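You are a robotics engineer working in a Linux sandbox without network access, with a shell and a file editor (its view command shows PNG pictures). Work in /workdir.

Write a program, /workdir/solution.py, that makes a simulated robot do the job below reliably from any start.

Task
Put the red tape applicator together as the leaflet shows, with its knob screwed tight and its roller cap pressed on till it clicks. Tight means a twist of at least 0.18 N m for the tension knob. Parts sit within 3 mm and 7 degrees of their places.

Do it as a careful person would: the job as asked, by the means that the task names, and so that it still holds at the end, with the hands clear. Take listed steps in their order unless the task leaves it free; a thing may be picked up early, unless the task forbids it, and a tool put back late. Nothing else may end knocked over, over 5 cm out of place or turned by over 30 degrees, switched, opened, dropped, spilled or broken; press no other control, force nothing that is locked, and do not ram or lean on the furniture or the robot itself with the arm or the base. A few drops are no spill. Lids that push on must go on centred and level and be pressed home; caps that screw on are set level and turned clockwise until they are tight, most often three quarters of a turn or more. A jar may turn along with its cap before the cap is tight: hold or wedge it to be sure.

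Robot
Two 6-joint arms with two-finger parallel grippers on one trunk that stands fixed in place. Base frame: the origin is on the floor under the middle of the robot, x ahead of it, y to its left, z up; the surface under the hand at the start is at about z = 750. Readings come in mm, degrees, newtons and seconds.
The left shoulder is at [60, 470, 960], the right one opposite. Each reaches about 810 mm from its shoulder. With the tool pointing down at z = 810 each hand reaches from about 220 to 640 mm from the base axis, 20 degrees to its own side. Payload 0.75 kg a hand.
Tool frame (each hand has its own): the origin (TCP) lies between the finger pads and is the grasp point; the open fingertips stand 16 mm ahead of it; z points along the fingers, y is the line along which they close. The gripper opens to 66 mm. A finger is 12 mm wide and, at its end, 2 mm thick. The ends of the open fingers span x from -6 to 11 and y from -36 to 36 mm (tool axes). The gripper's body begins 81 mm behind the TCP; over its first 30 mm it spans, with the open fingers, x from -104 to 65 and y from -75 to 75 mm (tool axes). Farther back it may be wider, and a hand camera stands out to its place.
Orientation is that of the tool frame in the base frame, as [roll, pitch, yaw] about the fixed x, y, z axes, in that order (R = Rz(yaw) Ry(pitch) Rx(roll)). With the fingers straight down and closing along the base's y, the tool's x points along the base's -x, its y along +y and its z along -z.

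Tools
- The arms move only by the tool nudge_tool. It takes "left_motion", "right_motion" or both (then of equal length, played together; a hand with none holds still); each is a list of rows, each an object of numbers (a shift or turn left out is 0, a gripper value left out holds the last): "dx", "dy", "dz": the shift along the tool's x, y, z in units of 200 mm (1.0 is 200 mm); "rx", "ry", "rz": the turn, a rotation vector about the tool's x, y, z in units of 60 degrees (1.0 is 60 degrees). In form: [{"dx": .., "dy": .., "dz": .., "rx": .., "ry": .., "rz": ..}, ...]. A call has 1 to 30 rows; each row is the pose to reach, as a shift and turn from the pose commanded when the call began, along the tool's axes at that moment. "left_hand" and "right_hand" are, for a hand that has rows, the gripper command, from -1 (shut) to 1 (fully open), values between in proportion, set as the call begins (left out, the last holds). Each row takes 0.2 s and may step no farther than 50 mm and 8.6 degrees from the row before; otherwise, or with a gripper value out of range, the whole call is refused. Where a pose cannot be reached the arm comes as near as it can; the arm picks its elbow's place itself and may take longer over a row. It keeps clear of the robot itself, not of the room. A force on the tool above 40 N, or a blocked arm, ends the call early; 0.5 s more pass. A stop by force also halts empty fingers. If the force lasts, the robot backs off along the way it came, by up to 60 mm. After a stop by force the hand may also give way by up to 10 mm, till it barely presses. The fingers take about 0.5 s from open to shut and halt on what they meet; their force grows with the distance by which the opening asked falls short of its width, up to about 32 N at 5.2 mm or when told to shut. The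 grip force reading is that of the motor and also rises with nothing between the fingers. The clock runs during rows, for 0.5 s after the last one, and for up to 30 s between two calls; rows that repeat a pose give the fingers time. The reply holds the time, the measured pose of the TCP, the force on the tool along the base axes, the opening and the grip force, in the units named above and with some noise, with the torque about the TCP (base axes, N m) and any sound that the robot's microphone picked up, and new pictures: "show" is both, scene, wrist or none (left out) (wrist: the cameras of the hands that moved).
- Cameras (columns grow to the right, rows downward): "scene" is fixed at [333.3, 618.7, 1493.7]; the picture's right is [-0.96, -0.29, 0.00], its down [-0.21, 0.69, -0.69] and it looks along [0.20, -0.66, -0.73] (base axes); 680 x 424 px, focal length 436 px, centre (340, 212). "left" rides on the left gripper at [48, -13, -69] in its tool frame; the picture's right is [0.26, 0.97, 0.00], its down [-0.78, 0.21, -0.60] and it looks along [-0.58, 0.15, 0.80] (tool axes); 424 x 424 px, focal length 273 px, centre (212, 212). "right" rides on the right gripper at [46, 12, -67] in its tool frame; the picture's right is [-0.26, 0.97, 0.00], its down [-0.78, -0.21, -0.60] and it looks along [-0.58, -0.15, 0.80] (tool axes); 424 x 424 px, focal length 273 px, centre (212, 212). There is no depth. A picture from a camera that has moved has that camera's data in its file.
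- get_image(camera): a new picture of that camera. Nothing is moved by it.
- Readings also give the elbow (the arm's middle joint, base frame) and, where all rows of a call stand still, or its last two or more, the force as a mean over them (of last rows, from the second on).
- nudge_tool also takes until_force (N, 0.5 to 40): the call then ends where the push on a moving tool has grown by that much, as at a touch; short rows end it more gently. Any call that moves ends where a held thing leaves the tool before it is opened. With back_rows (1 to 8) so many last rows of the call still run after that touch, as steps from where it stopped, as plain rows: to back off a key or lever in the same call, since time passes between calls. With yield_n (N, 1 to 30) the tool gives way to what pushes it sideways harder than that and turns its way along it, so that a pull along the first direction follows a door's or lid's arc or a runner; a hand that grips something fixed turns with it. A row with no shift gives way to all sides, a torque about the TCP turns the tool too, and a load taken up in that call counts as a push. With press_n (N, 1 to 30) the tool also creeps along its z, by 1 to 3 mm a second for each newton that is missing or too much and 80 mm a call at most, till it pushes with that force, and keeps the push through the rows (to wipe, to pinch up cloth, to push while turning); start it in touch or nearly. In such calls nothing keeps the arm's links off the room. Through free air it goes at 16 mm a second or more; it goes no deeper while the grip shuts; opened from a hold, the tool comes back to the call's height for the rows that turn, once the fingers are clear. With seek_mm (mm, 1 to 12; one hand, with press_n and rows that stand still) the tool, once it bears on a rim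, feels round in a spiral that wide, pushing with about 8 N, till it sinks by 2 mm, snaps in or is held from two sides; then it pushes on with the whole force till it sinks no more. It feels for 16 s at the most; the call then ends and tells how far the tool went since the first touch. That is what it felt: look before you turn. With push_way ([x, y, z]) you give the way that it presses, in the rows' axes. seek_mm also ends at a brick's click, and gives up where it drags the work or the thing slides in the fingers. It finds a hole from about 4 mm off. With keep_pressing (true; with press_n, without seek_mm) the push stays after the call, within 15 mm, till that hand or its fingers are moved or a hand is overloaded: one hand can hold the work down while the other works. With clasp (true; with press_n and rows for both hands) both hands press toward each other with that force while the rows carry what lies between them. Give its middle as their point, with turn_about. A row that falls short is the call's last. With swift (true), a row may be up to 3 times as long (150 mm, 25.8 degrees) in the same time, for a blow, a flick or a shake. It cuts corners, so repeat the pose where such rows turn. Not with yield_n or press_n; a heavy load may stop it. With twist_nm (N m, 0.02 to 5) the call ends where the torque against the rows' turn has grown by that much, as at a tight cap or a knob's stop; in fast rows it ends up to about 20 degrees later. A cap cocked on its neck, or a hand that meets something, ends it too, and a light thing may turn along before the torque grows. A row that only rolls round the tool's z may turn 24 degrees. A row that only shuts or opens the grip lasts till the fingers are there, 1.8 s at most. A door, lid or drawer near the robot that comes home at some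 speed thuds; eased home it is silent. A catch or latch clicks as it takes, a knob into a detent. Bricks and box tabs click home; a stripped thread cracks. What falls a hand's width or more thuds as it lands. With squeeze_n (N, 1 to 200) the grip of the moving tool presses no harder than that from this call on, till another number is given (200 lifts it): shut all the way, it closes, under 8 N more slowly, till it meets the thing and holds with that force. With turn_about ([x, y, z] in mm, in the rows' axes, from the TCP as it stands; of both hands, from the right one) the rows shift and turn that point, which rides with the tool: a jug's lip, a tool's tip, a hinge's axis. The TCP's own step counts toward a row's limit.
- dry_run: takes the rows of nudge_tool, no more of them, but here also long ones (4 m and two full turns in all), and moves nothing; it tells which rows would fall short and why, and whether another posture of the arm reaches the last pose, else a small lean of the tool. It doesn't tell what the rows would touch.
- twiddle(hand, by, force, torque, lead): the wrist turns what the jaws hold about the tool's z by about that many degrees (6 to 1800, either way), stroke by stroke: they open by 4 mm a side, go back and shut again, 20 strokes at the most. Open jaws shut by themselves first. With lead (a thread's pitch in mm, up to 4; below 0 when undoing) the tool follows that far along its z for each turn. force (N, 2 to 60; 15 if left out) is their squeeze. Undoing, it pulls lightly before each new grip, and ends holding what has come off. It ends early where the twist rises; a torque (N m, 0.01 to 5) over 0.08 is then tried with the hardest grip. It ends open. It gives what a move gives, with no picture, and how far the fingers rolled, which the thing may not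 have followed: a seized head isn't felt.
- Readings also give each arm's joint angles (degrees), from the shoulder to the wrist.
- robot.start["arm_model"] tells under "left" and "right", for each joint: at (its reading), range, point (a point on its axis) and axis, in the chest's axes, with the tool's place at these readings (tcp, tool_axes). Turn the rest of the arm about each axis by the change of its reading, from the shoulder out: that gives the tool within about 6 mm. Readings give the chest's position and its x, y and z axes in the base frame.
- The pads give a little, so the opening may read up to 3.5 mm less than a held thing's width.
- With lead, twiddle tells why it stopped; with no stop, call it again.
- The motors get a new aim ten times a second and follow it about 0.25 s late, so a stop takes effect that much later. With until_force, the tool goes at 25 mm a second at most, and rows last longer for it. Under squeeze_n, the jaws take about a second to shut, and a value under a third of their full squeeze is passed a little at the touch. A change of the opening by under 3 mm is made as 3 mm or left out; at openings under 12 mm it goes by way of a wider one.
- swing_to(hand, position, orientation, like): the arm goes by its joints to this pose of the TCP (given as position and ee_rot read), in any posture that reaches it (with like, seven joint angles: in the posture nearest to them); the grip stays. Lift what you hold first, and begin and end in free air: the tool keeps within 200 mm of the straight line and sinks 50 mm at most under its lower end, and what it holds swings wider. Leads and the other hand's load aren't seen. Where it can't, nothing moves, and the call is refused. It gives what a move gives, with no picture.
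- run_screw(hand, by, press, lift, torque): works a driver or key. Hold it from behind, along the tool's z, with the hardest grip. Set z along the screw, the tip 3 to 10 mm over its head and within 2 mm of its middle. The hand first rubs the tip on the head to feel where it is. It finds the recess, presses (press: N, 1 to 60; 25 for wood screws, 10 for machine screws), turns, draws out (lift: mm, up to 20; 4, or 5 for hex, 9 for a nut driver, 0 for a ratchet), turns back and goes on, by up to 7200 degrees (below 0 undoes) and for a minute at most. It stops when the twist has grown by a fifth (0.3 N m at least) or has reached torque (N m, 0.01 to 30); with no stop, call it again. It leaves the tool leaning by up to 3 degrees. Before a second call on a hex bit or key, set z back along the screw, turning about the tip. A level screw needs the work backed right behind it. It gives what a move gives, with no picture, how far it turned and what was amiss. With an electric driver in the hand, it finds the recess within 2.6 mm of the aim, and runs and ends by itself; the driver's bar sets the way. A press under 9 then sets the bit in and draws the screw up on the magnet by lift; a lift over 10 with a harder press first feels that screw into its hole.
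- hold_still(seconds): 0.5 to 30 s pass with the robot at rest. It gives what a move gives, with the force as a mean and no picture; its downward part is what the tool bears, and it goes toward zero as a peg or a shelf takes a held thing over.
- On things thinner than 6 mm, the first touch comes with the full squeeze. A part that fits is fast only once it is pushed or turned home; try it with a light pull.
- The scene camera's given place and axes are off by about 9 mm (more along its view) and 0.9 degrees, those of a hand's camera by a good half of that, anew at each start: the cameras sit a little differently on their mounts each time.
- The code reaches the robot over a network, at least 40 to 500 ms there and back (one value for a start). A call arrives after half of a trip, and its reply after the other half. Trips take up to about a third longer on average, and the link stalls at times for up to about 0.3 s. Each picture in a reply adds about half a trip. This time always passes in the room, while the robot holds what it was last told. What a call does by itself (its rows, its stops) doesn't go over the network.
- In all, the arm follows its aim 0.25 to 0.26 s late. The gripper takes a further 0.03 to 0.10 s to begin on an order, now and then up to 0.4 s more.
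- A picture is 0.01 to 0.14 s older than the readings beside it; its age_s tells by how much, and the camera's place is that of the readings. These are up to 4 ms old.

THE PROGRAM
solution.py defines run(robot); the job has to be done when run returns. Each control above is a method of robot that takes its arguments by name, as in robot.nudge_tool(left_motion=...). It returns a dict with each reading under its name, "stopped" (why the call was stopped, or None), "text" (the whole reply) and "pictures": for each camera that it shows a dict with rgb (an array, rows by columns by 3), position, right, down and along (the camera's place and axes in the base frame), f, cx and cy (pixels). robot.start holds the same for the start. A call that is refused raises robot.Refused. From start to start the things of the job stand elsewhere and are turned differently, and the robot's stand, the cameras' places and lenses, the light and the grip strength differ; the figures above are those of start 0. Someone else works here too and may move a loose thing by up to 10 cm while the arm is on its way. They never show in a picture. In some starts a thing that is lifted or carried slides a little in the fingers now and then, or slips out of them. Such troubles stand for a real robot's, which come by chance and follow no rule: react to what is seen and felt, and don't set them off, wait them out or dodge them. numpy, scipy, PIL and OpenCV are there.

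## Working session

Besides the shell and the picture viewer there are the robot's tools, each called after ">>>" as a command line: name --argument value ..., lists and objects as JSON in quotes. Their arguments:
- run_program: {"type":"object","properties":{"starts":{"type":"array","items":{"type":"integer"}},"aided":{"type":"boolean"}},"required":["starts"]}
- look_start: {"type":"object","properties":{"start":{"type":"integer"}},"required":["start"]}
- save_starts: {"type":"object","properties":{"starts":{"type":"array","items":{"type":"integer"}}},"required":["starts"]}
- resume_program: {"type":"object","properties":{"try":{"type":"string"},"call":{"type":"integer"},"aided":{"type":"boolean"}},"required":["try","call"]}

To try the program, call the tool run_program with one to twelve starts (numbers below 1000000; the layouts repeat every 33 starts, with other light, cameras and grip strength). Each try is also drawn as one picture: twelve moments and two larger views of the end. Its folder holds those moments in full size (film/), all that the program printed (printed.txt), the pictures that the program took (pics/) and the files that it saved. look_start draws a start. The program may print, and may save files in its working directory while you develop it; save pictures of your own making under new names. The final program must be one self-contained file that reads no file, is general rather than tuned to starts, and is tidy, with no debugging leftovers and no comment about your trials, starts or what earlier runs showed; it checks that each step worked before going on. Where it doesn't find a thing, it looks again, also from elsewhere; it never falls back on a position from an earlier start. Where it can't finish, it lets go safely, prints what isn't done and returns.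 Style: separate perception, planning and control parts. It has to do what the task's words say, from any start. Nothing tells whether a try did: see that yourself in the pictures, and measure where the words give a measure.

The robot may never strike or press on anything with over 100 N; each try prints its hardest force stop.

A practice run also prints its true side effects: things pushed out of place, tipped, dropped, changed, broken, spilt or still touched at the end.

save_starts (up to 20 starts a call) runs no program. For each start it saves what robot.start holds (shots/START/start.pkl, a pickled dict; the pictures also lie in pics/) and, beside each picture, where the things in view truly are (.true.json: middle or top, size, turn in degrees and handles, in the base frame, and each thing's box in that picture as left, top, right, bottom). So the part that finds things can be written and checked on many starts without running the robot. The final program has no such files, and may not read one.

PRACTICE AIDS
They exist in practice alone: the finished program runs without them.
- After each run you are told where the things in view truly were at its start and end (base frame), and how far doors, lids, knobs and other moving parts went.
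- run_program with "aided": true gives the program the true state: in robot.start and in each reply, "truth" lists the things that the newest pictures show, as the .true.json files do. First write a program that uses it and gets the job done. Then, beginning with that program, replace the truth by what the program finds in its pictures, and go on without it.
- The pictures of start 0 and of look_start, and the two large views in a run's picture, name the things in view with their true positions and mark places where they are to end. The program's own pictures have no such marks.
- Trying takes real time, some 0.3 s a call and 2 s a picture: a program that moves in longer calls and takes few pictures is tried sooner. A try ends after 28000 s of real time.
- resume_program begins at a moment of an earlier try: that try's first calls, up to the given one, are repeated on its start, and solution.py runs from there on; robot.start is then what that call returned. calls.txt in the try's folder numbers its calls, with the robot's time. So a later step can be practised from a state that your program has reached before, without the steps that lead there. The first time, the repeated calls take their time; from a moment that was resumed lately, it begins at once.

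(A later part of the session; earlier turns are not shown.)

>>> run_program --starts '[135,136,137,138,139,140,141,142,143,144,145,146]'

```text
start 135: the program ran to its end; ended at 1124 s after 519 calls; force stops 0; side effects: none; picture: runs/064_start135/film.png
truly, at the start (base frame, mm): applicator frame middle [396.0, 24.0, 799.0], turned -90.0 degrees; brake ring middle [250.0, 228.0, 762.0], turned -56.0 degrees; tape hub middle [400.0, 200.0, 784.0], turned -90.0 degrees; parcel tape middle [343.0, 361.0, 782.0], turned 19.0 degrees; pressure collar middle [284.0, 77.0, 762.0], turned -34.0 degrees; press roller middle [358.0, -255.0, 785.0], turned 80.0 degrees; tear bar middle [413.0, -205.0, 792.0], turned -90.0 degrees; palm grip middle [250.0, -196.0, 779.0], turned 77.0 degrees; tension knob middle [513.0, 19.0, 766.0], turned 113.0 degrees; roller cap middle [303.0, -148.0, 765.0], turned -117.0 degrees; slotted holder middle [415.0, -205.0, 768.0], turned -90.0 degrees; applicator board middle [355.0, 30.0, 754.0], turned -90.0 degrees; applicator leaflet middle [686.0, 164.0, 883.0], turned -100.0 degrees
truly, at the end (base frame, mm): applicator frame middle [387.0, 1.0, 799.0], turned -99.0 degrees; tape hub middle [380.0, 28.0, 795.0], turned -99.0 degrees; parcel tape middle [379.0, 27.0, 796.0], turned -10.0 degrees; pressure collar middle [380.0, 28.0, 826.0], turned -34.0 degrees; press roller middle [388.0, -58.0, 788.0], turned 90.0 degrees; tear bar middle [415.0, -76.0, 791.0], turned -99.0 degrees; palm grip middle [440.0, 15.0, 801.0], turned 81.0 degrees; tension knob middle [380.0, 28.0, 838.0], turned 90.0 degrees; roller cap middle [388.0, -57.0, 822.0], turned -118.0 degrees; slotted holder middle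 [414.0, -205.0, 768.0], turned -90.0 degrees; marker pen middle [505.0, 525.0, 759.0], turned 7.0 degrees; new tape roll middle [505.0, 615.0, 774.0], turned -90.0 degrees
truly, parts that move: used tissue carton first short base flap turns from 90 (shut) to 0 (open) degrees: -8.8 at the start, -8.8 to -8.8 on the way, -8.8 at the end; flat cup carton first short base flap turns from 90 (shut) to 0 (open) degrees: 0.1 at the start, 0.1 to 0.1 on the way, 0.1 at the end; flat sock carton first short base flap turns from 90 (shut) to 0 (open) degrees: 0 at the start, 0 to 0 on the way, 0 at the end; flat biscuit carton first short base flap turns from 90 (shut) to 0 (open) degrees: 0.1 at the start, 0.1 to 0.1 on the way, 0.1 at the end; used tissue carton second long base flap turns from 90 (shut) to 0 (open) degrees: -0 at the start, -0 to -0 on the way, -0 at the end; flat cup carton second long base flap turns from 90 (shut) to 0 (open) degrees: 0 at the start, 0 to 0 on the way, 0 at the end; used tissue carton first long base flap turns from 90 (shut) to 0 (open) degrees: -9.8 at the start, -9.8 to -9.8 on the way, -9.8 at the end; flat sock carton first long base flap turns from 90 (shut) to 0 (open) degrees: 0 at the start, 0 to 0 on the way, 0 at the end
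All parts are mounted.

start 136: the program ran to its end; ended at 1052 s after 478 calls; force stops 0; side effects: none; picture: runs/064_start136/film.png
truly, at the start (base frame, mm): applicator frame middle [522.0, -1.0, 799.0], turned 8.0 degrees; brake ring middle [297.0, 55.0, 762.0], turned 60.0 degrees; tape hub middle [424.0, 190.0, 784.0], turned 174.0 degrees; parcel tape middle [440.0, 338.0, 782.0], turned 168.0 degrees; pressure collar middle [297.0, 205.0, 762.0], turned -34.0 degrees; press roller middle [329.0, -168.0, 785.0], turned -5.0 degrees; tear bar middle [469.0, -250.0, 792.0], turned -91.0 degrees; palm grip middle [539.0, -206.0, 779.0], turned -93.0 degrees; tension knob middle [322.0, 138.0, 766.0], turned 147.0 degrees; roller cap middle [527.0, -323.0, 765.0], turned 141.0 degrees; applicator board middle [417.0, -13.0, 754.0], turned -91.0 degrees; slotted holder middle [471.0, -250.0, 768.0], turned -91.0 degrees; marker pen middle [555.0, 475.0, 759.0], turned 7.0 degrees
truly, at the end (base frame, mm): applicator frame middle [411.0, 9.0, 799.0], turned -104.0 degrees; tape hub middle [407.0, 37.0, 795.0], turned 166.0 degrees; parcel tape middle [407.0, 37.0, 796.0], turned 134.0 degrees; pressure collar middle [407.0, 37.0, 826.0], turned -57.0 degrees; press roller middle [408.0, -49.0, 788.0], turned -9.0 degrees; tear bar middle [433.0, -69.0, 791.0], turned -104.0 degrees; palm grip middle [465.0, 19.0, 801.0], turned -104.0 degrees; tension knob middle [406.0, 37.0, 838.0], turned 132.0 degrees; roller cap middle [408.0, -49.0, 822.0], turned 179.0 degrees; slotted holder middle [470.0, -249.0, 768.0], turned -92.0 degrees; marker pen middle [555.0, 475.0, 759.0], turned 7.0 degrees; new tape roll middle [555.0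, 565.0, 774.0], turned -90.0 degrees
truly, parts that move: used tissue carton first short base flap turns from 90 (shut) to 0 (open) degrees: -8.8 at the start, -8.8 to -8.8 on the way, -8.8 at the end; flat cup carton first short base flap turns from 90 (shut) to 0 (open) degrees: 0.1 at the start, 0.1 to 0.1 on the way, 0.1 at the end; used tissue carton second long base flap turns from 90 (shut) to 0 (open) degrees: -0 at the start, -0 to -0 on the way, -0 at the end; flat biscuit carton first short base flap turns from 90 (shut) to 0 (open) degrees: 0.1 at the start, 0.1 to 0.1 on the way, 0.1 at the end; flat cup carton second long base flap turns from 90 (shut) to 0 (open) degrees: 0 at the start, 0 to 0 on the way, 0 at the end; flat tea carton first short base flap turns from 90 (shut) to 0 (open) degrees: 0.1 at the start, 0.1 to 0.1 on the way, 0.1 at the end; used tissue carton first long base flap turns from 90 (shut) to 0 (open) degrees: -9.8 at the start, -9.8 to -9.8 on the way, -9.8 at the end; flat sock carton first long base flap turns from 90 (shut) to 0 (open) degrees: 0 at the start, 0 to 0 on the way, 0 at the end
All parts are mounted.

start 137: the program ran to its end; ended at 1205 s after 529 calls; force stops 0; side effects: none; picture: runs/064_start137/film.png
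truly, at the start (base frame, mm): applicator frame middle [506.0, -49.0, 799.0], turned 92.0 degrees; brake ring middle [492.0, 246.0, 762.0], turned -42.0 degrees; tape hub middle [461.0, 129.0, 784.0], turned 61.0 degrees; parcel tape middle [309.0, 328.0, 782.0], turned -161.0 degrees; pressure collar middle [410.0, 37.0, 762.0], turned 165.0 degrees; press roller middle [297.0, -231.0, 785.0], turned 60.0 degrees; tear bar middle [463.0, -255.0, 792.0], turned -90.0 degrees; palm grip middle [340.0, -129.0, 779.0], turned -34.0 degrees; tension knob middle [265.0, 209.0, 766.0], turned 51.0 degrees; roller cap middle [410.0, -150.0, 765.0], turned -156.0 degrees; applicator board middle [405.0, -20.0, 754.0], turned -90.0 degrees; applicator leaflet middle [736.0, 122.0, 883.0], turned -86.0 degrees; slotted holder middle [465.0, -255.0, 768.0], turned -90.0 degrees; marker pen middle [555.0, 475.0, 759.0], turned 7.0 degrees
truly, at the end (base frame, mm): applicator frame middle [329.0, 8.0, 799.0], turned -92.0 degrees; tape hub middle [319.0, 33.0, 795.0], turned 87.0 degrees; parcel tape middle [318.0, 33.0, 796.0], turned -175.0 degrees; pressure collar middle [319.0, 34.0, 826.0], turned 120.0 degrees; press roller middle [338.0, -50.0, 788.0], turned 68.0 degrees; tear bar middle [367.0, -64.0, 791.0], turned -92.0 degrees; palm grip middle [380.0, 28.0, 801.0], turned 88.0 degrees; tension knob middle [318.0, 34.0, 838.0], turned 43.0 degrees; roller cap middle [338.0, -50.0, 822.0], turned -137.0 degrees; slotted holder middle [465.0, -255.0, 768.0], turned -90.0 degrees; marker pen middle [555.0, 475.0, 759.0], turned 7.0 degrees; new tape roll middle [555.0, 565.0, 774.0], turned -90.0 degrees
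truly, parts that move: used tissue carton first short base flap turns from 90 (shut) to 0 (open) degrees: -8.8 at the start, -8.8 to -8.8 on the way, -8.8 at the end; flat cup carton first short base flap turns from 90 (shut) to 0 (open) degrees: 0.1 at the start, 0.1 to 0.1 on the way, 0.1 at the end; used tissue carton second long base flap turns from 90 (shut) to 0 (open) degrees: -0 at the start, -0 to -0 on the way, -0 at the end; flat biscuit carton first short base flap turns from 90 (shut) to 0 (open) degrees: 0.1 at the start, 0.1 to 0.1 on the way, 0.1 at the end; flat cup carton second long base flap turns from 90 (shut) to 0 (open) degrees: 0 at the start, 0 to 0 on the way, 0 at the end; used tissue carton first long base flap turns from 90 (shut) to 0 (open) degrees: -9.8 at the start, -9.8 to -9.8 on the way, -9.8 at the end; flat sock carton first long base flap turns from 90 (shut) to 0 (open) degrees: 0 at the start, 0 to 0 on the way, 0 at the end; flat biscuit carton first long base flap turns from 90 (shut) to 0 (open) degrees: 0 at the start, 0 to 0 on the way, 0 at the end
All parts are mounted.

start 138: the program ran to its end; ended at 1062 s after 503 calls; force stops 0; side effects: none; picture: runs/064_start138/film.png
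truly, at the start (base frame, mm): applicator frame middle [564.0, 107.0, 799.0], turned 159.0 degrees; brake ring middle [339.0, 347.0, 762.0], turned -152.0 degrees; tape hub middle [463.0, 270.0, 784.0], turned 3.0 degrees; parcel tape middle [451.0, 402.0, 782.0], turned -15.0 degrees; pressure collar middle [569.0, 346.0, 762.0], turned -43.0 degrees; press roller middle [395.0, -98.0, 785.0], turned -82.0 degrees; tear bar middle [514.0, -132.0, 792.0], turned -91.0 degrees; palm grip middle [427.0, -157.0, 779.0], turned 36.0 degrees; tension knob middle [403.0, 86.0, 766.0], turned 24.0 degrees; roller cap middle [354.0, -52.0, 765.0], turned -154.0 degrees; slotted holder middle [515.0, -132.0, 768.0], turned -91.0 degrees; applicator board middle [461.0, 104.0, 754.0], turned -91.0 degrees
truly, at the end (base frame, mm): applicator frame middle [357.0, -18.0, 799.0], turned -123.0 degrees; tape hub middle [361.0, 9.0, 795.0], turned -33.0 degrees; parcel tape middle [360.0, 9.0, 796.0], turned -66.0 degrees; pressure collar middle [361.0, 10.0, 826.0], turned -97.0 degrees; press roller middle [335.0, -71.0, 788.0], turned -124.0 degrees; tension knob middle [361.0, 10.0, 838.0], turned 41.0 degrees; marker pen middle [605.0, 575.0, 759.0], turned 7.0 degrees; applicator board middle [461.0, 104.0, 754.0], turned -91.0 degrees
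truly, parts that move: flat cup carton first short base flap turns from 90 (shut) to 0 (open) degrees: 0.1 at the start, 0.1 to 0.1 on the way, 0.1 at the end; used tissue carton first short base flap turns from 90 (shut) to 0 (open) degrees: -8.8 at the start, -8.8 to -8.8 on the way, -8.8 at the end; flat cup carton second long base flap turns from 90 (shut) to 0 (open) degrees: 0 at the start, 0 to 0 on the way, 0 at the end; flat tea carton first short base flap turns from 90 (shut) to 0 (open) degrees: 0.1 at the start, 0.1 to 0.1 on the way, 0.1 at the end; flat sock carton second long base flap turns from 90 (shut) to 0 (open) degrees: -0 at the start, -0 to -0 on the way, -0 at the end; flat biscuit carton second long base flap turns from 90 (shut) to 0 (open) degrees: 0 at the start, 0 to 0 on the way, 0 at the end; used tissue carton second long base flap turns from 90 (shut) to 0 (open) degrees: -0 at the start, -0 to -0 on the way, -0 at the end; flat sock carton first long base flap turns from 90 (shut) to 0 (open) degrees: 0 at the start, 0 to 0 on the way, 0 at the end
All parts are mounted.

start 139: the program ran to its end; ended at 1102 s after 524 calls; force stops 0; side effects: none; picture: runs/064_start139/film.png
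truly, at the start (base frame, mm): applicator frame middle [467.0, -15.0, 799.0], turned 100.0 degrees; brake ring middle [377.0, 126.0, 762.0], turned 45.0 degrees; tape hub middle [552.0, 159.0, 784.0], turned -17.0 degrees; parcel tape middle [373.0, 280.0, 782.0], turned -133.0 degrees; pressure collar middle [303.0, 111.0, 762.0], turned 65.0 degrees; press roller middle [351.0, -325.0, 785.0], turned 117.0 degrees; tear bar middle [465.0, -263.0, 792.0], turned -91.0 degrees; palm grip middle [300.0, -141.0, 779.0], turned 130.0 degrees; tension knob middle [318.0, -6.0, 766.0], turned 112.0 degrees; roller cap middle [456.0, -332.0, 765.0], turned -4.0 degrees; slotted holder middle [466.0, -263.0, 768.0], turned -91.0 degrees; applicator board middle [410.0, -27.0, 754.0], turned -91.0 degrees
truly, at the end (base frame, mm): applicator frame middle [433.0, 6.0, 799.0], turned -97.0 degrees; tape hub middle [424.0, 33.0, 795.0], turned -7.0 degrees; parcel tape middle [423.0, 32.0, 796.0], turned -159.0 degrees; pressure collar middle [424.0, 32.0, 826.0], turned 68.0 degrees; press roller middle [436.0, -53.0, 788.0], turned 140.0 degrees; tear bar middle [464.0, -69.0, 791.0], turned -97.0 degrees; palm grip middle [485.0, 21.0, 801.0], turned 84.0 degrees; tension knob middle [424.0, 33.0, 838.0], turned 38.0 degrees; roller cap middle [436.0, -52.0, 822.0], turned 29.0 degrees; slotted holder middle [466.0, -263.0, 768.0], turned -91.0 degrees; marker pen middle [555.0, 475.0, 759.0], turned 7.0 degrees; new tape roll middle [555.0, 565.0, 774.0], turned -90.0 degrees
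truly, parts that move: used tissue carton first short base flap turns from 90 (shut) to 0 (open) degrees: -8.8 at the start, -8.8 to -8.8 on the way, -8.8 at the end; flat cup carton first short base flap turns from 90 (shut) to 0 (open) degrees: 0.1 at the start, 0.1 to 0.1 on the way, 0.1 at the end; used tissue carton second long base flap turns from 90 (shut) to 0 (open) degrees: -0 at the start, -0 to -0 on the way, -0 at the end; flat cup carton second long base flap turns from 90 (shut) to 0 (open) degrees: 0 at the start, 0 to 0 on the way, 0 at the end; flat biscuit carton first short base flap turns from 90 (shut) to 0 (open) degrees: 0.1 at the start, 0.1 to 0.1 on the way, 0.1 at the end; used tissue carton first long base flap turns from 90 (shut) to 0 (open) degrees: -9.8 at the start, -9.8 to -9.8 on the way, -9.8 at the end; flat sock carton first long base flap turns from 90 (shut) to 0 (open) degrees: 0 at the start, 0 to 0 on the way, 0 at the end; flat biscuit carton first long base flap turns from 90 (shut) to 0 (open) degrees: 0 at the start, 0 to 0 on the way, 0 at the end
All parts are mounted.

start 140: the program ran to its end; ended at 1270 s after 558 calls; force stops 0; side effects: none; picture: runs/064_start140/film.png
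truly, at the start (base frame, mm): applicator frame middle [617.0, -57.0, 799.0], turned 61.0 degrees; brake ring middle [450.0, 44.0, 762.0], turned -47.0 degrees; tape hub middle [459.0, -49.0, 784.0], turned 113.0 degrees; parcel tape middle [419.0, 192.0, 782.0], turned -127.0 degrees; pressure collar middle [544.0, 197.0, 762.0], turned -37.0 degrees; press roller middle [615.0, -381.0, 785.0], turned 128.0 degrees; tear bar middle [563.0, -305.0, 792.0], turned -90.0 degrees; palm grip middle [459.0, -235.0, 779.0], turned -102.0 degrees; tension knob middle [377.0, 83.0, 766.0], turned -69.0 degrees; roller cap middle [531.0, -234.0, 765.0], turned 80.0 degrees; applicator board middle [505.0, -70.0, 754.0], turned -90.0 degrees; slotted holder middle [565.0, -305.0, 768.0], turned -90.0 degrees
truly, at the end (base frame, mm): applicator frame middle [409.0, 12.0, 799.0], turned -114.0 degrees; tape hub middle [408.0, 40.0, 795.0], turned 61.0 degrees; parcel tape middle [407.0, 40.0, 796.0], turned -153.0 degrees; pressure collar middle [409.0, 40.0, 826.0], turned -66.0 degrees; press roller middle [394.0, -45.0, 788.0], turned 173.0 degrees; tear bar middle [418.0, -70.0, 791.0], turned -114.0 degrees; palm grip middle [463.0, 12.0, 801.0], turned -114.0 degrees; tension knob middle [409.0, 40.0, 838.0], turned -76.0 degrees; roller cap middle [395.0, -45.0, 822.0], turned 105.0 degrees; slotted holder middle [565.0, -305.0, 768.0], turned -90.0 degrees
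truly, parts that move: flat cup carton first short base flap turns from 90 (shut) to 0 (open) degrees: 0.1 at the start, 0.1 to 0.1 on the way, 0.1 at the end; used tissue carton first short base flap turns from 90 (shut) to 0 (open) degrees: -8.8 at the start, -8.8 to -8.8 on the way, -8.8 at the end; flat biscuit carton first short base flap turns from 90 (shut) to 0 (open) degrees: 0.1 at the start, 0.1 to 0.1 on the way, 0.1 at the end; flat cup carton second long base flap turns from 90 (shut) to 0 (open) degrees: 0 at the start, 0 to 0 on the way, 0 at the end; flat sock carton second long base flap turns from 90 (shut) to 0 (open) degrees: -0 at the start, -0 to -0 on the way, -0 at the end; flat biscuit carton second long base flap turns from 90 (shut) to 0 (open) degrees: 0 at the start, 0 to 0 on the way, 0 at the end; top desk drawers desk drawer slides from 0 (shut) to 335 (open) mm: 0 at the start, 0 to 0 on the way, 0 at the end; flat tea carton second long base flap turns from 90 (shut) to 0 (open) degrees: -0 at the start, -0 to -0 on the way, -0 at the end
All parts are mounted.

start 141: the program ran to its end; ended at 1139 s after 522 calls; force stops 0; side effects: none; picture: runs/064_start141/film.png
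truly, at the start (base frame, mm): applicator frame middle [446.0, 74.0, 799.0], turned -90.0 degrees; brake ring middle [277.0, 219.0, 762.0], turned -153.0 degrees; tape hub middle [523.0, 249.0, 784.0], turned -69.0 degrees; parcel tape middle [345.0, 343.0, 782.0], turned 158.0 degrees; pressure collar middle [320.0, 128.0, 762.0], turned -54.0 degrees; press roller middle [415.0, -47.0, 785.0], turned -167.0 degrees; tear bar middle [463.0, -155.0, 792.0], turned -90.0 degrees; palm grip middle [397.0, -228.0, 779.0], turned 12.0 degrees; tension knob middle [333.0, 67.0, 766.0], turned -161.0 degrees; roller cap middle [330.0, -113.0, 765.0], turned -103.0 degrees; slotted holder middle [465.0, -155.0, 768.0], turned -90.0 degrees; applicator board middle [405.0, 80.0, 754.0], turned -90.0 degrees; applicator leaflet middle [724.0, 209.0, 883.0], turned -89.0 degrees
truly, at the end (base frame, mm): applicator frame middle [333.0, 4.0, 799.0], turned -96.0 degrees; tape hub middle [325.0, 31.0, 795.0], turned -97.0 degrees; parcel tape middle [325.0, 31.0, 796.0], turned 150.0 degrees; pressure collar middle [324.0, 31.0, 826.0], turned -50.0 degrees; press roller middle [338.0, -53.0, 788.0], turned -134.0 degrees; tear bar middle [368.0, -69.0, 791.0], turned -96.0 degrees; palm grip middle [385.0, 21.0, 801.0], turned 84.0 degrees; tension knob middle [324.0, 31.0, 838.0], turned 152.0 degrees; roller cap middle [338.0, -54.0, 822.0], turned -99.0 degrees; slotted holder middle [465.0, -155.0, 768.0], turned -90.0 degrees; marker pen middle [555.0, 575.0, 759.0], turned 7.0 degrees; new tape roll middle [555.0, 665.0, 774.0], turned -90.0 degrees; applicator board middle [405.0, 80.0, 754.0], turned -90.0 degrees
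truly, parts that move: flat cup carton first short base flap turns from 90 (shut) to 0 (open) degrees: 0.1 at the start, 0.1 to 0.1 on the way, 0.1 at the end; used tissue carton first short base flap turns from 90 (shut) to 0 (open) degrees: -8.8 at the start, -8.8 to -8.8 on the way, -8.8 at the end; flat biscuit carton first short base flap turns from 90 (shut) to 0 (open) degrees: 0.1 at the start, 0.1 to 0.1 on the way, 0.1 at the end; flat cup carton second long base flap turns from 90 (shut) to 0 (open) degrees: 0 at the start, 0 to 0 on the way, 0 at the end; flat sock carton second long base flap turns from 90 (shut) to 0 (open) degrees: -0 at the start, -0 to -0 on the way, -0 at the end; used tissue carton second long base flap turns from 90 (shut) to 0 (open) degrees: -0 at the start, -0 to -0 on the way, -0 at the end; flat biscuit carton second long base flap turns from 90 (shut) to 0 (open) degrees: 0 at the start, 0 to 0 on the way, 0 at the end; used tissue carton first long base flap turns from 90 (shut) to 0 (open) degrees: -9.8 at the start, -9.8 to -9.8 on the way, -9.8 at the end
All parts are mounted.

start 142: the program ran to its end; ended at 1206 s after 499 calls; force stops 0; side effects: none; picture: runs/064_start142/film.png
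truly, at the start (base frame, mm): applicator frame middle [418.0, 52.0, 799.0], turned 85.0 degrees; brake ring middle [283.0, 237.0, 762.0], turned 81.0 degrees; tape hub middle [503.0, 233.0, 784.0], turned -76.0 degrees; parcel tape middle [294.0, 411.0, 782.0], turned -49.0 degrees; pressure collar middle [342.0, 224.0, 762.0], turned 47.0 degrees; press roller middle [503.0, -107.0, 785.0], turned 27.0 degrees; tear bar middle [426.0, -184.0, 792.0], turned -90.0 degrees; palm grip middle [312.0, -138.0, 779.0], turned -141.0 degrees; tension knob middle [323.0, 78.0, 766.0], turned 149.0 degrees; roller cap middle [311.0, -244.0, 765.0], turned 110.0 degrees; slotted holder middle [428.0, -184.0, 768.0], turned -90.0 degrees; applicator board middle [368.0, 51.0, 754.0], turned -90.0 degrees; applicator leaflet middle [674.0, 215.0, 883.0], turned -90.0 degrees
truly, at the end (base frame, mm): applicator frame middle [423.0, 27.0, 799.0], turned -124.0 degrees; tape hub middle [428.0, 55.0, 795.0], turned -124.0 degrees; parcel tape middle [428.0, 56.0, 796.0], turned -84.0 degrees; tension knob middle [428.0, 55.0, 838.0], turned 106.0 degrees; slotted holder middle [427.0, -185.0, 768.0], turned -90.0 degrees; marker pen middle [505.0, 575.0, 759.0], turned 7.0 degrees
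truly, parts that move: used tissue carton first short base flap turns from 90 (shut) to 0 (open) degrees: -8.8 at the start, -8.8 to -8.8 on the way, -8.8 at the end; flat cup carton first short base flap turns from 90 (shut) to 0 (open) degrees: 0.1 at the start, 0.1 to 0.1 on the way, 0.1 at the end; flat biscuit carton first short base flap turns from 90 (shut) to 0 (open) degrees: 0.1 at the start, 0.1 to 0.1 on the way, 0.1 at the end; flat sock carton first short base flap turns from 90 (shut) to 0 (open) degrees: 0 at the start, 0 to 0 on the way, 0 at the end; flat cup carton second long base flap turns from 90 (shut) to 0 (open) degrees: 0 at the start, 0 to 0 on the way, 0 at the end; used tissue carton second long base flap turns from 90 (shut) to 0 (open) degrees: -0 at the start, -0 to -0 on the way, -0 at the end; flat biscuit carton second long base flap turns from 90 (shut) to 0 (open) degrees: 0 at the start, 0 to 0 on the way, 0 at the end; used tissue carton first long base flap turns from 90 (shut) to 0 (open) degrees: -9.8 at the start, -9.8 to -9.8 on the way, -9.8 at the end
All parts are mounted.

start 143: the program ran to its end; ended at 1308 s after 528 calls; force stops 0; side effects: none; picture: runs/064_start143/film.png
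truly, at the start (base frame, mm): applicator frame middle [481.0, -23.0, 799.0], turned -4.0 degrees; brake ring middle [494.0, 98.0, 762.0], turned 30.0 degrees; tape hub middle [335.0, 251.0, 784.0], turned -2.0 degrees; parcel tape middle [352.0, 386.0, 782.0], turned -61.0 degrees; pressure collar middle [484.0, 313.0, 762.0], turned -116.0 degrees; press roller middle [508.0, -134.0, 785.0], turned -7.0 degrees; tear bar middle [463.0, -205.0, 792.0], turned -90.0 degrees; palm grip middle [347.0, -176.0, 779.0], turned 8.0 degrees; tension knob middle [347.0, 82.0, 766.0], turned -151.0 degrees; roller cap middle [287.0, -135.0, 765.0], turned -19.0 degrees; slotted holder middle [465.0, -205.0, 768.0], turned -90.0 degrees; applicator board middle [405.0, 30.0, 754.0], turned -90.0 degrees; applicator leaflet middle [708.0, 221.0, 883.0], turned -86.0 degrees; marker pen middle [555.0, 525.0, 759.0], turned 7.0 degrees
truly, at the end (base frame, mm): applicator frame middle [328.0, -30.0, 799.0], turned -94.0 degrees; tape hub middle [318.0, -3.0, 795.0], turned -4.0 degrees; parcel tape middle [318.0, -3.0, 796.0], turned -94.0 degrees; pressure collar middle [318.0, -3.0, 826.0], turned -160.0 degrees; press roller middle [335.0, -87.0, 788.0], turned 10.0 degrees; tear bar middle [366.0, -102.0, 791.0], turned -94.0 degrees; palm grip middle [379.0, -12.0, 801.0], turned 86.0 degrees; tension knob middle [318.0, -3.0, 838.0], turned -118.0 degrees; roller cap middle [335.0, -88.0, 822.0], turned -52.0 degrees; slotted holder middle [464.0, -205.0, 768.0], turned -90.0 degrees; marker pen middle [555.0, 525.0, 759.0], turned 7.0 degrees; new tape roll middle [555.0, 615.0, 774.0], turned -90.0 degrees
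truly, parts that move: flat cup carton first short base flap turns from 90 (shut) to 0 (open) degrees: 0.1 at the start, 0.1 to 0.1 on the way, 0.1 at the end; used tissue carton first short base flap turns from 90 (shut) to 0 (open) degrees: -8.8 at the start, -8.8 to -8.8 on the way, -8.8 at the end; flat biscuit carton first short base flap turns from 90 (shut) to 0 (open) degrees: 0.1 at the start, 0.1 to 0.1 on the way, 0.1 at the end; flat cup carton second long base flap turns from 90 (shut) to 0 (open) degrees: 0 at the start, 0 to 0 on the way, 0 at the end; used tissue carton second long base flap turns from 90 (shut) to 0 (open) degrees: -0 at the start, -0 to -0 on the way, -0 at the end; used tissue carton first long base flap turns from 90 (shut) to 0 (open) degrees: -9.8 at the start, -9.8 to -9.8 on the way, -9.8 at the end; flat sock carton first long base flap turns from 90 (shut) to 0 (open) degrees: 0 at the start, 0 to 0 on the way, 0 at the end; flat biscuit carton first long base flap turns from 90 (shut) to 0 (open) degrees: 0 at the start, 0 to 0 on the way, 0 at the end
Setback: something holds the hand up.
All parts are mounted.

start 144: the program ran to its end; ended at 1135 s after 510 calls; force stops 0; side effects: none; picture: runs/064_start144/film.png
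truly, at the start (base frame, mm): applicator frame middle [558.0, 52.0, 799.0], turned 87.0 degrees; brake ring middle [463.0, 103.0, 762.0], turned -58.0 degrees; tape hub middle [558.0, 216.0, 784.0], turned -90.0 degrees; parcel tape middle [432.0, 297.0, 782.0], turned 99.0 degrees; pressure collar middle [638.0, 255.0, 762.0], turned 132.0 degrees; press roller middle [644.0, -103.0, 785.0], turned 144.0 degrees; tear bar middle [568.0, -189.0, 792.0], turned -90.0 degrees; palm grip middle [584.0, -275.0, 779.0], turned 4.0 degrees; tension knob middle [448.0, 41.0, 766.0], turned -167.0 degrees; roller cap middle [487.0, -180.0, 765.0], turned -87.0 degrees; applicator board middle [511.0, 46.0, 754.0], turned -90.0 degrees; slotted holder middle [570.0, -189.0, 768.0], turned -90.0 degrees
truly, at the end (base frame, mm): applicator frame middle [414.0, -2.0, 799.0], turned -129.0 degrees; tape hub middle [422.0, 26.0, 795.0], turned -130.0 degrees; parcel tape middle [422.0, 27.0, 796.0], turned 48.0 degrees; pressure collar middle [421.0, 25.0, 826.0], turned 91.0 degrees; press roller middle [387.0, -53.0, 788.0], turned -175.0 degrees; tear bar middle [402.0, -83.0, 791.0], turned -129.0 degrees; palm grip middle [467.0, -16.0, 801.0], turned 51.0 degrees; tension knob middle [422.0, 25.0, 838.0], turned 179.0 degrees; roller cap middle [386.0, -53.0, 822.0], turned -66.0 degrees; slotted holder middle [570.0, -189.0, 768.0], turned -90.0 degrees
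truly, parts that move: flat cup carton first short base flap turns from 90 (shut) to 0 (open) degrees: 0.1 at the start, 0.1 to 0.1 on the way, 0.1 at the end; flat cup carton second long base flap turns from 90 (shut) to 0 (open) degrees: 0 at the start, 0 to 0 on the way, 0 at the end; flat sock carton second long base flap turns from 90 (shut) to 0 (open) degrees: -0 at the start, -0 to -0 on the way, -0 at the end; used tissue carton first short base flap turns from 90 (shut) to 0 (open) degrees: -8.8 at the start, -8.8 to -8.8 on the way, -8.8 at the end; flat sock carton first long base flap turns from 90 (shut) to 0 (open) degrees: 0 at the start, 0 to 0 on the way, 0 at the end; flat biscuit carton first long base flap turns from 90 (shut) to 0 (open) degrees: 0 at the start, 0 to 0 on the way, 0 at the end; used tissue carton first long base flap turns from 90 (shut) to 0 (open) degrees: -9.8 at the start, -9.8 to -9.8 on the way, -9.8 at the end; flat cup carton first long base flap turns from 90 (shut) to 0 (open) degrees: 0 at the start, 0 to 0 on the way, 0 at the end
All parts are mounted.

start 145: the program ran to its end; ended at 1233 s after 562 calls; force stops 0; side effects: none; picture: runs/064_start145/film.png
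truly, at the start (base frame, mm): applicator frame middle [407.0, -66.0, 799.0], turned -2.0 degrees; brake ring middle [583.0, 91.0, 762.0], turned -165.0 degrees; tape hub middle [336.0, 83.0, 784.0], turned -148.0 degrees; parcel tape middle [491.0, 204.0, 782.0], turned 159.0 degrees; pressure collar middle [601.0, 34.0, 762.0], turned 178.0 degrees; press roller middle [377.0, -359.0, 785.0], turned 83.0 degrees; tear bar middle [510.0, -326.0, 792.0], turned -90.0 degrees; palm grip middle [438.0, -346.0, 779.0], turned -32.0 degrees; tension knob middle [582.0, -46.0, 766.0], turned -178.0 degrees; roller cap middle [323.0, -249.0, 765.0], turned -132.0 degrees; applicator board middle [452.0, -91.0, 754.0], turned -90.0 degrees
truly, at the end (base frame, mm): applicator frame middle [364.0, -18.0, 799.0], turned -95.0 degrees; tape hub middle [355.0, 9.0, 795.0], turned 174.0 degrees; parcel tape middle [354.0, 9.0, 796.0], turned 151.0 degrees; pressure collar middle [355.0, 8.0, 826.0], turned 152.0 degrees; press roller middle [369.0, -76.0, 788.0], turned 128.0 degrees; tear bar middle [398.0, -92.0, 791.0], turned -95.0 degrees; palm grip middle [416.0, -1.0, 801.0], turned 85.0 degrees; tension knob middle [355.0, 9.0, 838.0], turned 92.0 degrees; roller cap middle [369.0, -76.0, 822.0], turned -118.0 degrees; slotted holder middle [512.0, -326.0, 768.0], turned -90.0 degrees; marker pen middle [605.0, 425.0, 759.0], turned 7.0 degrees; new tape roll middle [605.0, 515.0, 774.0], turned -90.0 degrees
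truly, parts that move: flat cup carton first short base flap turns from 90 (shut) to 0 (open) degrees: 0.1 at the start, 0.1 to 0.1 on the way, 0.1 at the end; used tissue carton first short base flap turns from 90 (shut) to 0 (open) degrees: -8.8 at the start, -8.8 to -8.8 on the way, -8.8 at the end; flat biscuit carton first short base flap turns from 90 (shut) to 0 (open) degrees: 0.1 at the start, 0.1 to 0.1 on the way, 0.1 at the end; used tissue carton second long base flap turns from 90 (shut) to 0 (open) degrees: -0 at the start, -0 to -0 on the way, -0 at the end; flat cup carton second long base flap turns from 90 (shut) to 0 (open) degrees: 0 at the start, 0 to 0 on the way, 0 at the end; flat biscuit carton second long base flap turns from 90 (shut) to 0 (open) degrees: 0 at the start, 0 to 0 on the way, 0 at the end; flat sock carton second long base flap turns from 90 (shut) to 0 (open) degrees: -0 at the start, -0 to -0 on the way, -0 at the end; flat sock carton first short base flap turns from 90 (shut) to 0 (open) degrees: 0 at the start, 0 to 0 on the way, 0 at the end
Setback: the frame is not between the fingers.
Setback: the frame is not between the fingers.
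All parts are mounted.

start 146: the program ran to its end; ended at 1092 s after 507 calls; force stops 0; side effects: none; picture: runs/064_start146/film.png
truly, at the start (base frame, mm): applicator frame middle [620.0, 103.0, 799.0], turned -29.0 degrees; brake ring middle [455.0, 58.0, 762.0], turned 98.0 degrees; tape hub middle [512.0, 254.0, 784.0], turned -82.0 degrees; parcel tape middle [447.0, 443.0, 782.0], turned -13.0 degrees; pressure collar middle [541.0, 403.0, 762.0], turned -89.0 degrees; press roller middle [411.0, -150.0, 785.0], turned -150.0 degrees; tear bar middle [563.0, -155.0, 792.0], turned -90.0 degrees; palm grip middle [495.0, -41.0, 779.0], turned -79.0 degrees; tension knob middle [378.0, 295.0, 766.0], turned -86.0 degrees; roller cap middle [642.0, -87.0, 765.0], turned 151.0 degrees; applicator board middle [505.0, 80.0, 754.0], turned -90.0 degrees; marker pen middle [655.0, 575.0, 759.0], turned 7.0 degrees; slotted holder middle [565.0, -155.0, 768.0], turned -90.0 degrees; new tape roll middle [655.0, 665.0, 774.0], turned -90.0 degrees
truly, at the end (base frame, mm): applicator frame middle [411.0, 9.0, 799.0], turned -111.0 degrees; tape hub middle [410.0, 38.0, 795.0], turned -112.0 degrees; parcel tape middle [410.0, 38.0, 796.0], turned -72.0 degrees; pressure collar middle [410.0, 37.0, 826.0], turned -129.0 degrees; press roller middle [400.0, -48.0, 788.0], turned -141.0 degrees; tear bar middle [425.0, -72.0, 791.0], turned -111.0 degrees; palm grip middle [465.0, 13.0, 801.0], turned -111.0 degrees; tension knob middle [410.0, 37.0, 838.0], turned -133.0 degrees; roller cap middle [401.0, -48.0, 822.0], turned 160.0 degrees; slotted holder middle [532.0, -170.0, 768.0], turned -91.0 degrees
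truly, parts that move: flat cup carton second long base flap turns from 90 (shut) to 0 (open) degrees: 0 at the start, 0 to 0 on the way, 0 at the end; flat cup carton first short base flap turns from 90 (shut) to 0 (open) degrees: 0.1 at the start, 0.1 to 0.1 on the way, 0.1 at the end; flat sock carton second long base flap turns from 90 (shut) to 0 (open) degrees: -0 at the start, -0 to -0 on the way, -0 at the end; used tissue carton second long base flap turns from 90 (shut) to 0 (open) degrees: -0 at the start, -0 to -0 on the way, -0 at the end; flat biscuit carton second long base flap turns from 90 (shut) to 0 (open) degrees: 0 at the start, 0 to 0 on the way, 0 at the end; flat sock carton first long base flap turns from 90 (shut) to 0 (open) degrees: 0 at the start, 0 to 0 on the way, 0 at the end; flat biscuit carton first long base flap turns from 90 (shut) to 0 (open) degrees: 0 at the start, 0 to 0 on the way, 0 at the end; used tissue carton first long base flap turns from 90 (shut) to 0 (open) degrees: -9.8 at the start, -9.8 to -9.8 on the way, -9.8 at the end
All parts are mounted.
```

```bash
cd /workdir && python3 - <<'E'
import cv2,numpy as np,glob
ims=[]
for s in range(135,147):
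    f=sorted(glob.glob(f'runs/064_start{s}/pics/*t.png'))[-1]
    im=cv2.resize(cv2.imread(f),(318,318)); im=(255*(im/255)**0.75).astype(np.uint8); cv2.putText(im,str(s),(5,20),0,0.7,(0,255,255),2); ims.append(im)
cv2.imwrite('v/a.jpg',np.vstack([np.hstack(ims[i:i+4]) for i in (0,4,8)]))
E
ls runs/064_start145/pics | grep png | sed -n 22,48p | tr '\n' ' '
```

```text
062_left.png 064_left.png 067_left.png 072_left.png 078_left.png 081_left.png 093_right.png 100_right.png 111_right.png 114_right.png 121_right.png 125_right.png 132_right.png 136_right.png 141_right.png 148_right.png 150_right.png 158_right.png 160_right.png 164_right.png 168_left.png 173_left.png 178_left.png 182_left.png 186_left.png 188_left.png 192_left.png 
```

View /workdir/v/a.jpg

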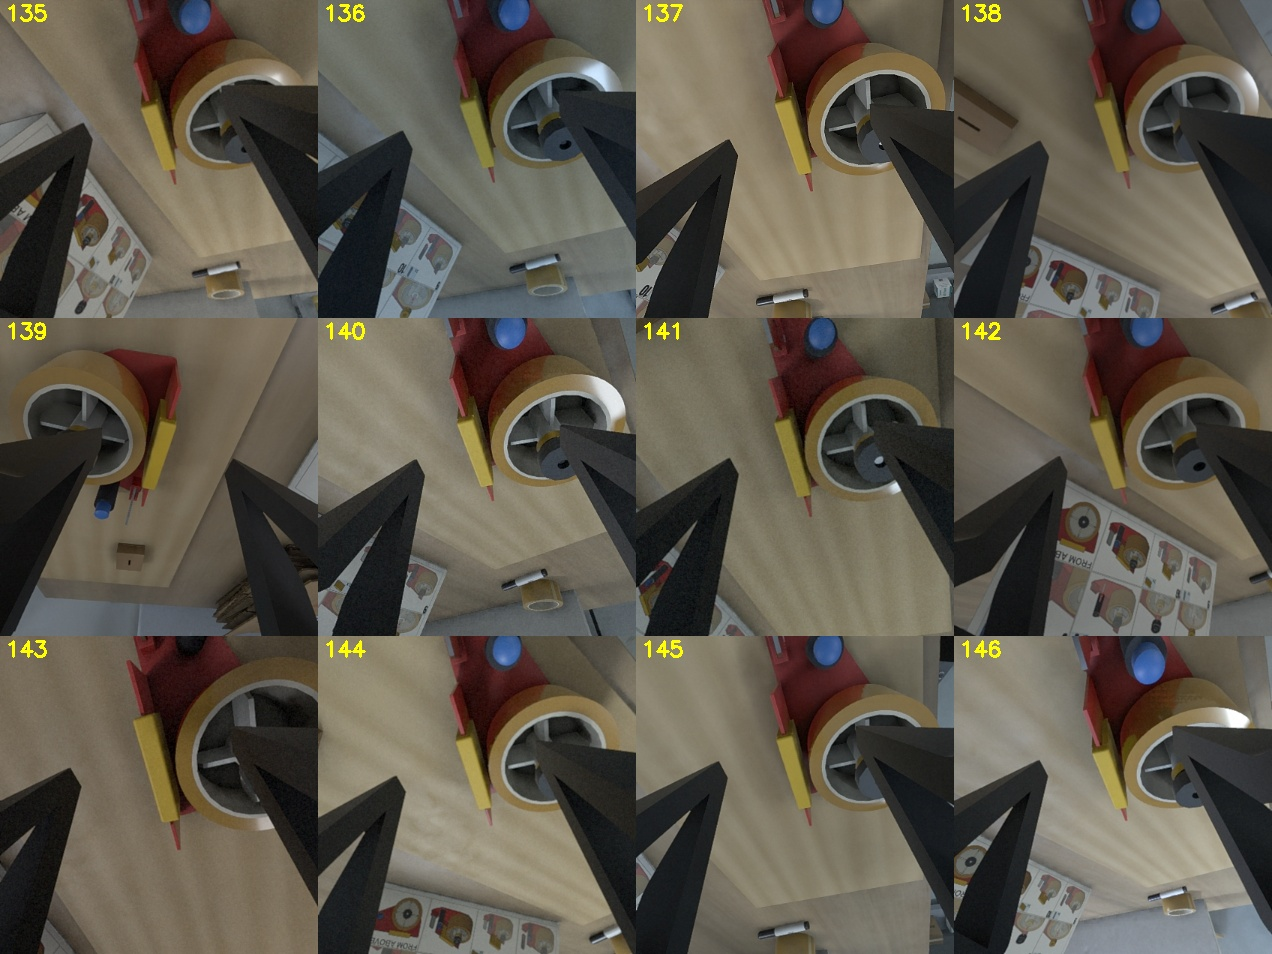

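```bash
cd /workdir && cmp solution.py dev/final_064.py && echo same && python3 dev/lint.py; wc -l solution.py; ls runs | grep '^064'; python3 dev/sum.py 064 | head -80
```

```text
same
default never set __init__ others
default never set __init__ coarse
default never set __init__ by_colour
default never set __init__ heading
default never set __init__ by
default never set __init__ price
default never set __init__ tilts
no doc: 
2296 solution.py
064_start135
064_start136
064_start137
064_start138
064_start139
064_start140
064_start141
064_start142
064_start143
064_start144
064_start145
064_start146
```

```bash
cd /workdir && ls runs/064_start145 runs/064_start145/film; cat runs/064_start145/printed.txt; echo ------; cat runs/064_start143/printed.txt; echo ------; cat runs/064_start138/printed.txt; echo -----; cat runs/064_start142/printed.txt
```

```text
runs/064_start145:
calls.txt
film
film.png
pics
printed.txt
solution.py

runs/064_start145/film:
00_0s.png
01_40s.png
02_93s.png
03_147s.png
04_209s.png
05_294s.png
06_415s.png
07_570s.png
08_784s.png
09_919s.png
10_1075s.png
11_1233s.png
Setback: the frame is not between the fingers.
Setback: the frame is not between the fingers.
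All parts are mounted.
------
Setback: something holds the hand up.
All parts are mounted.
------
All parts are mounted.
-----
All parts are mounted.
```

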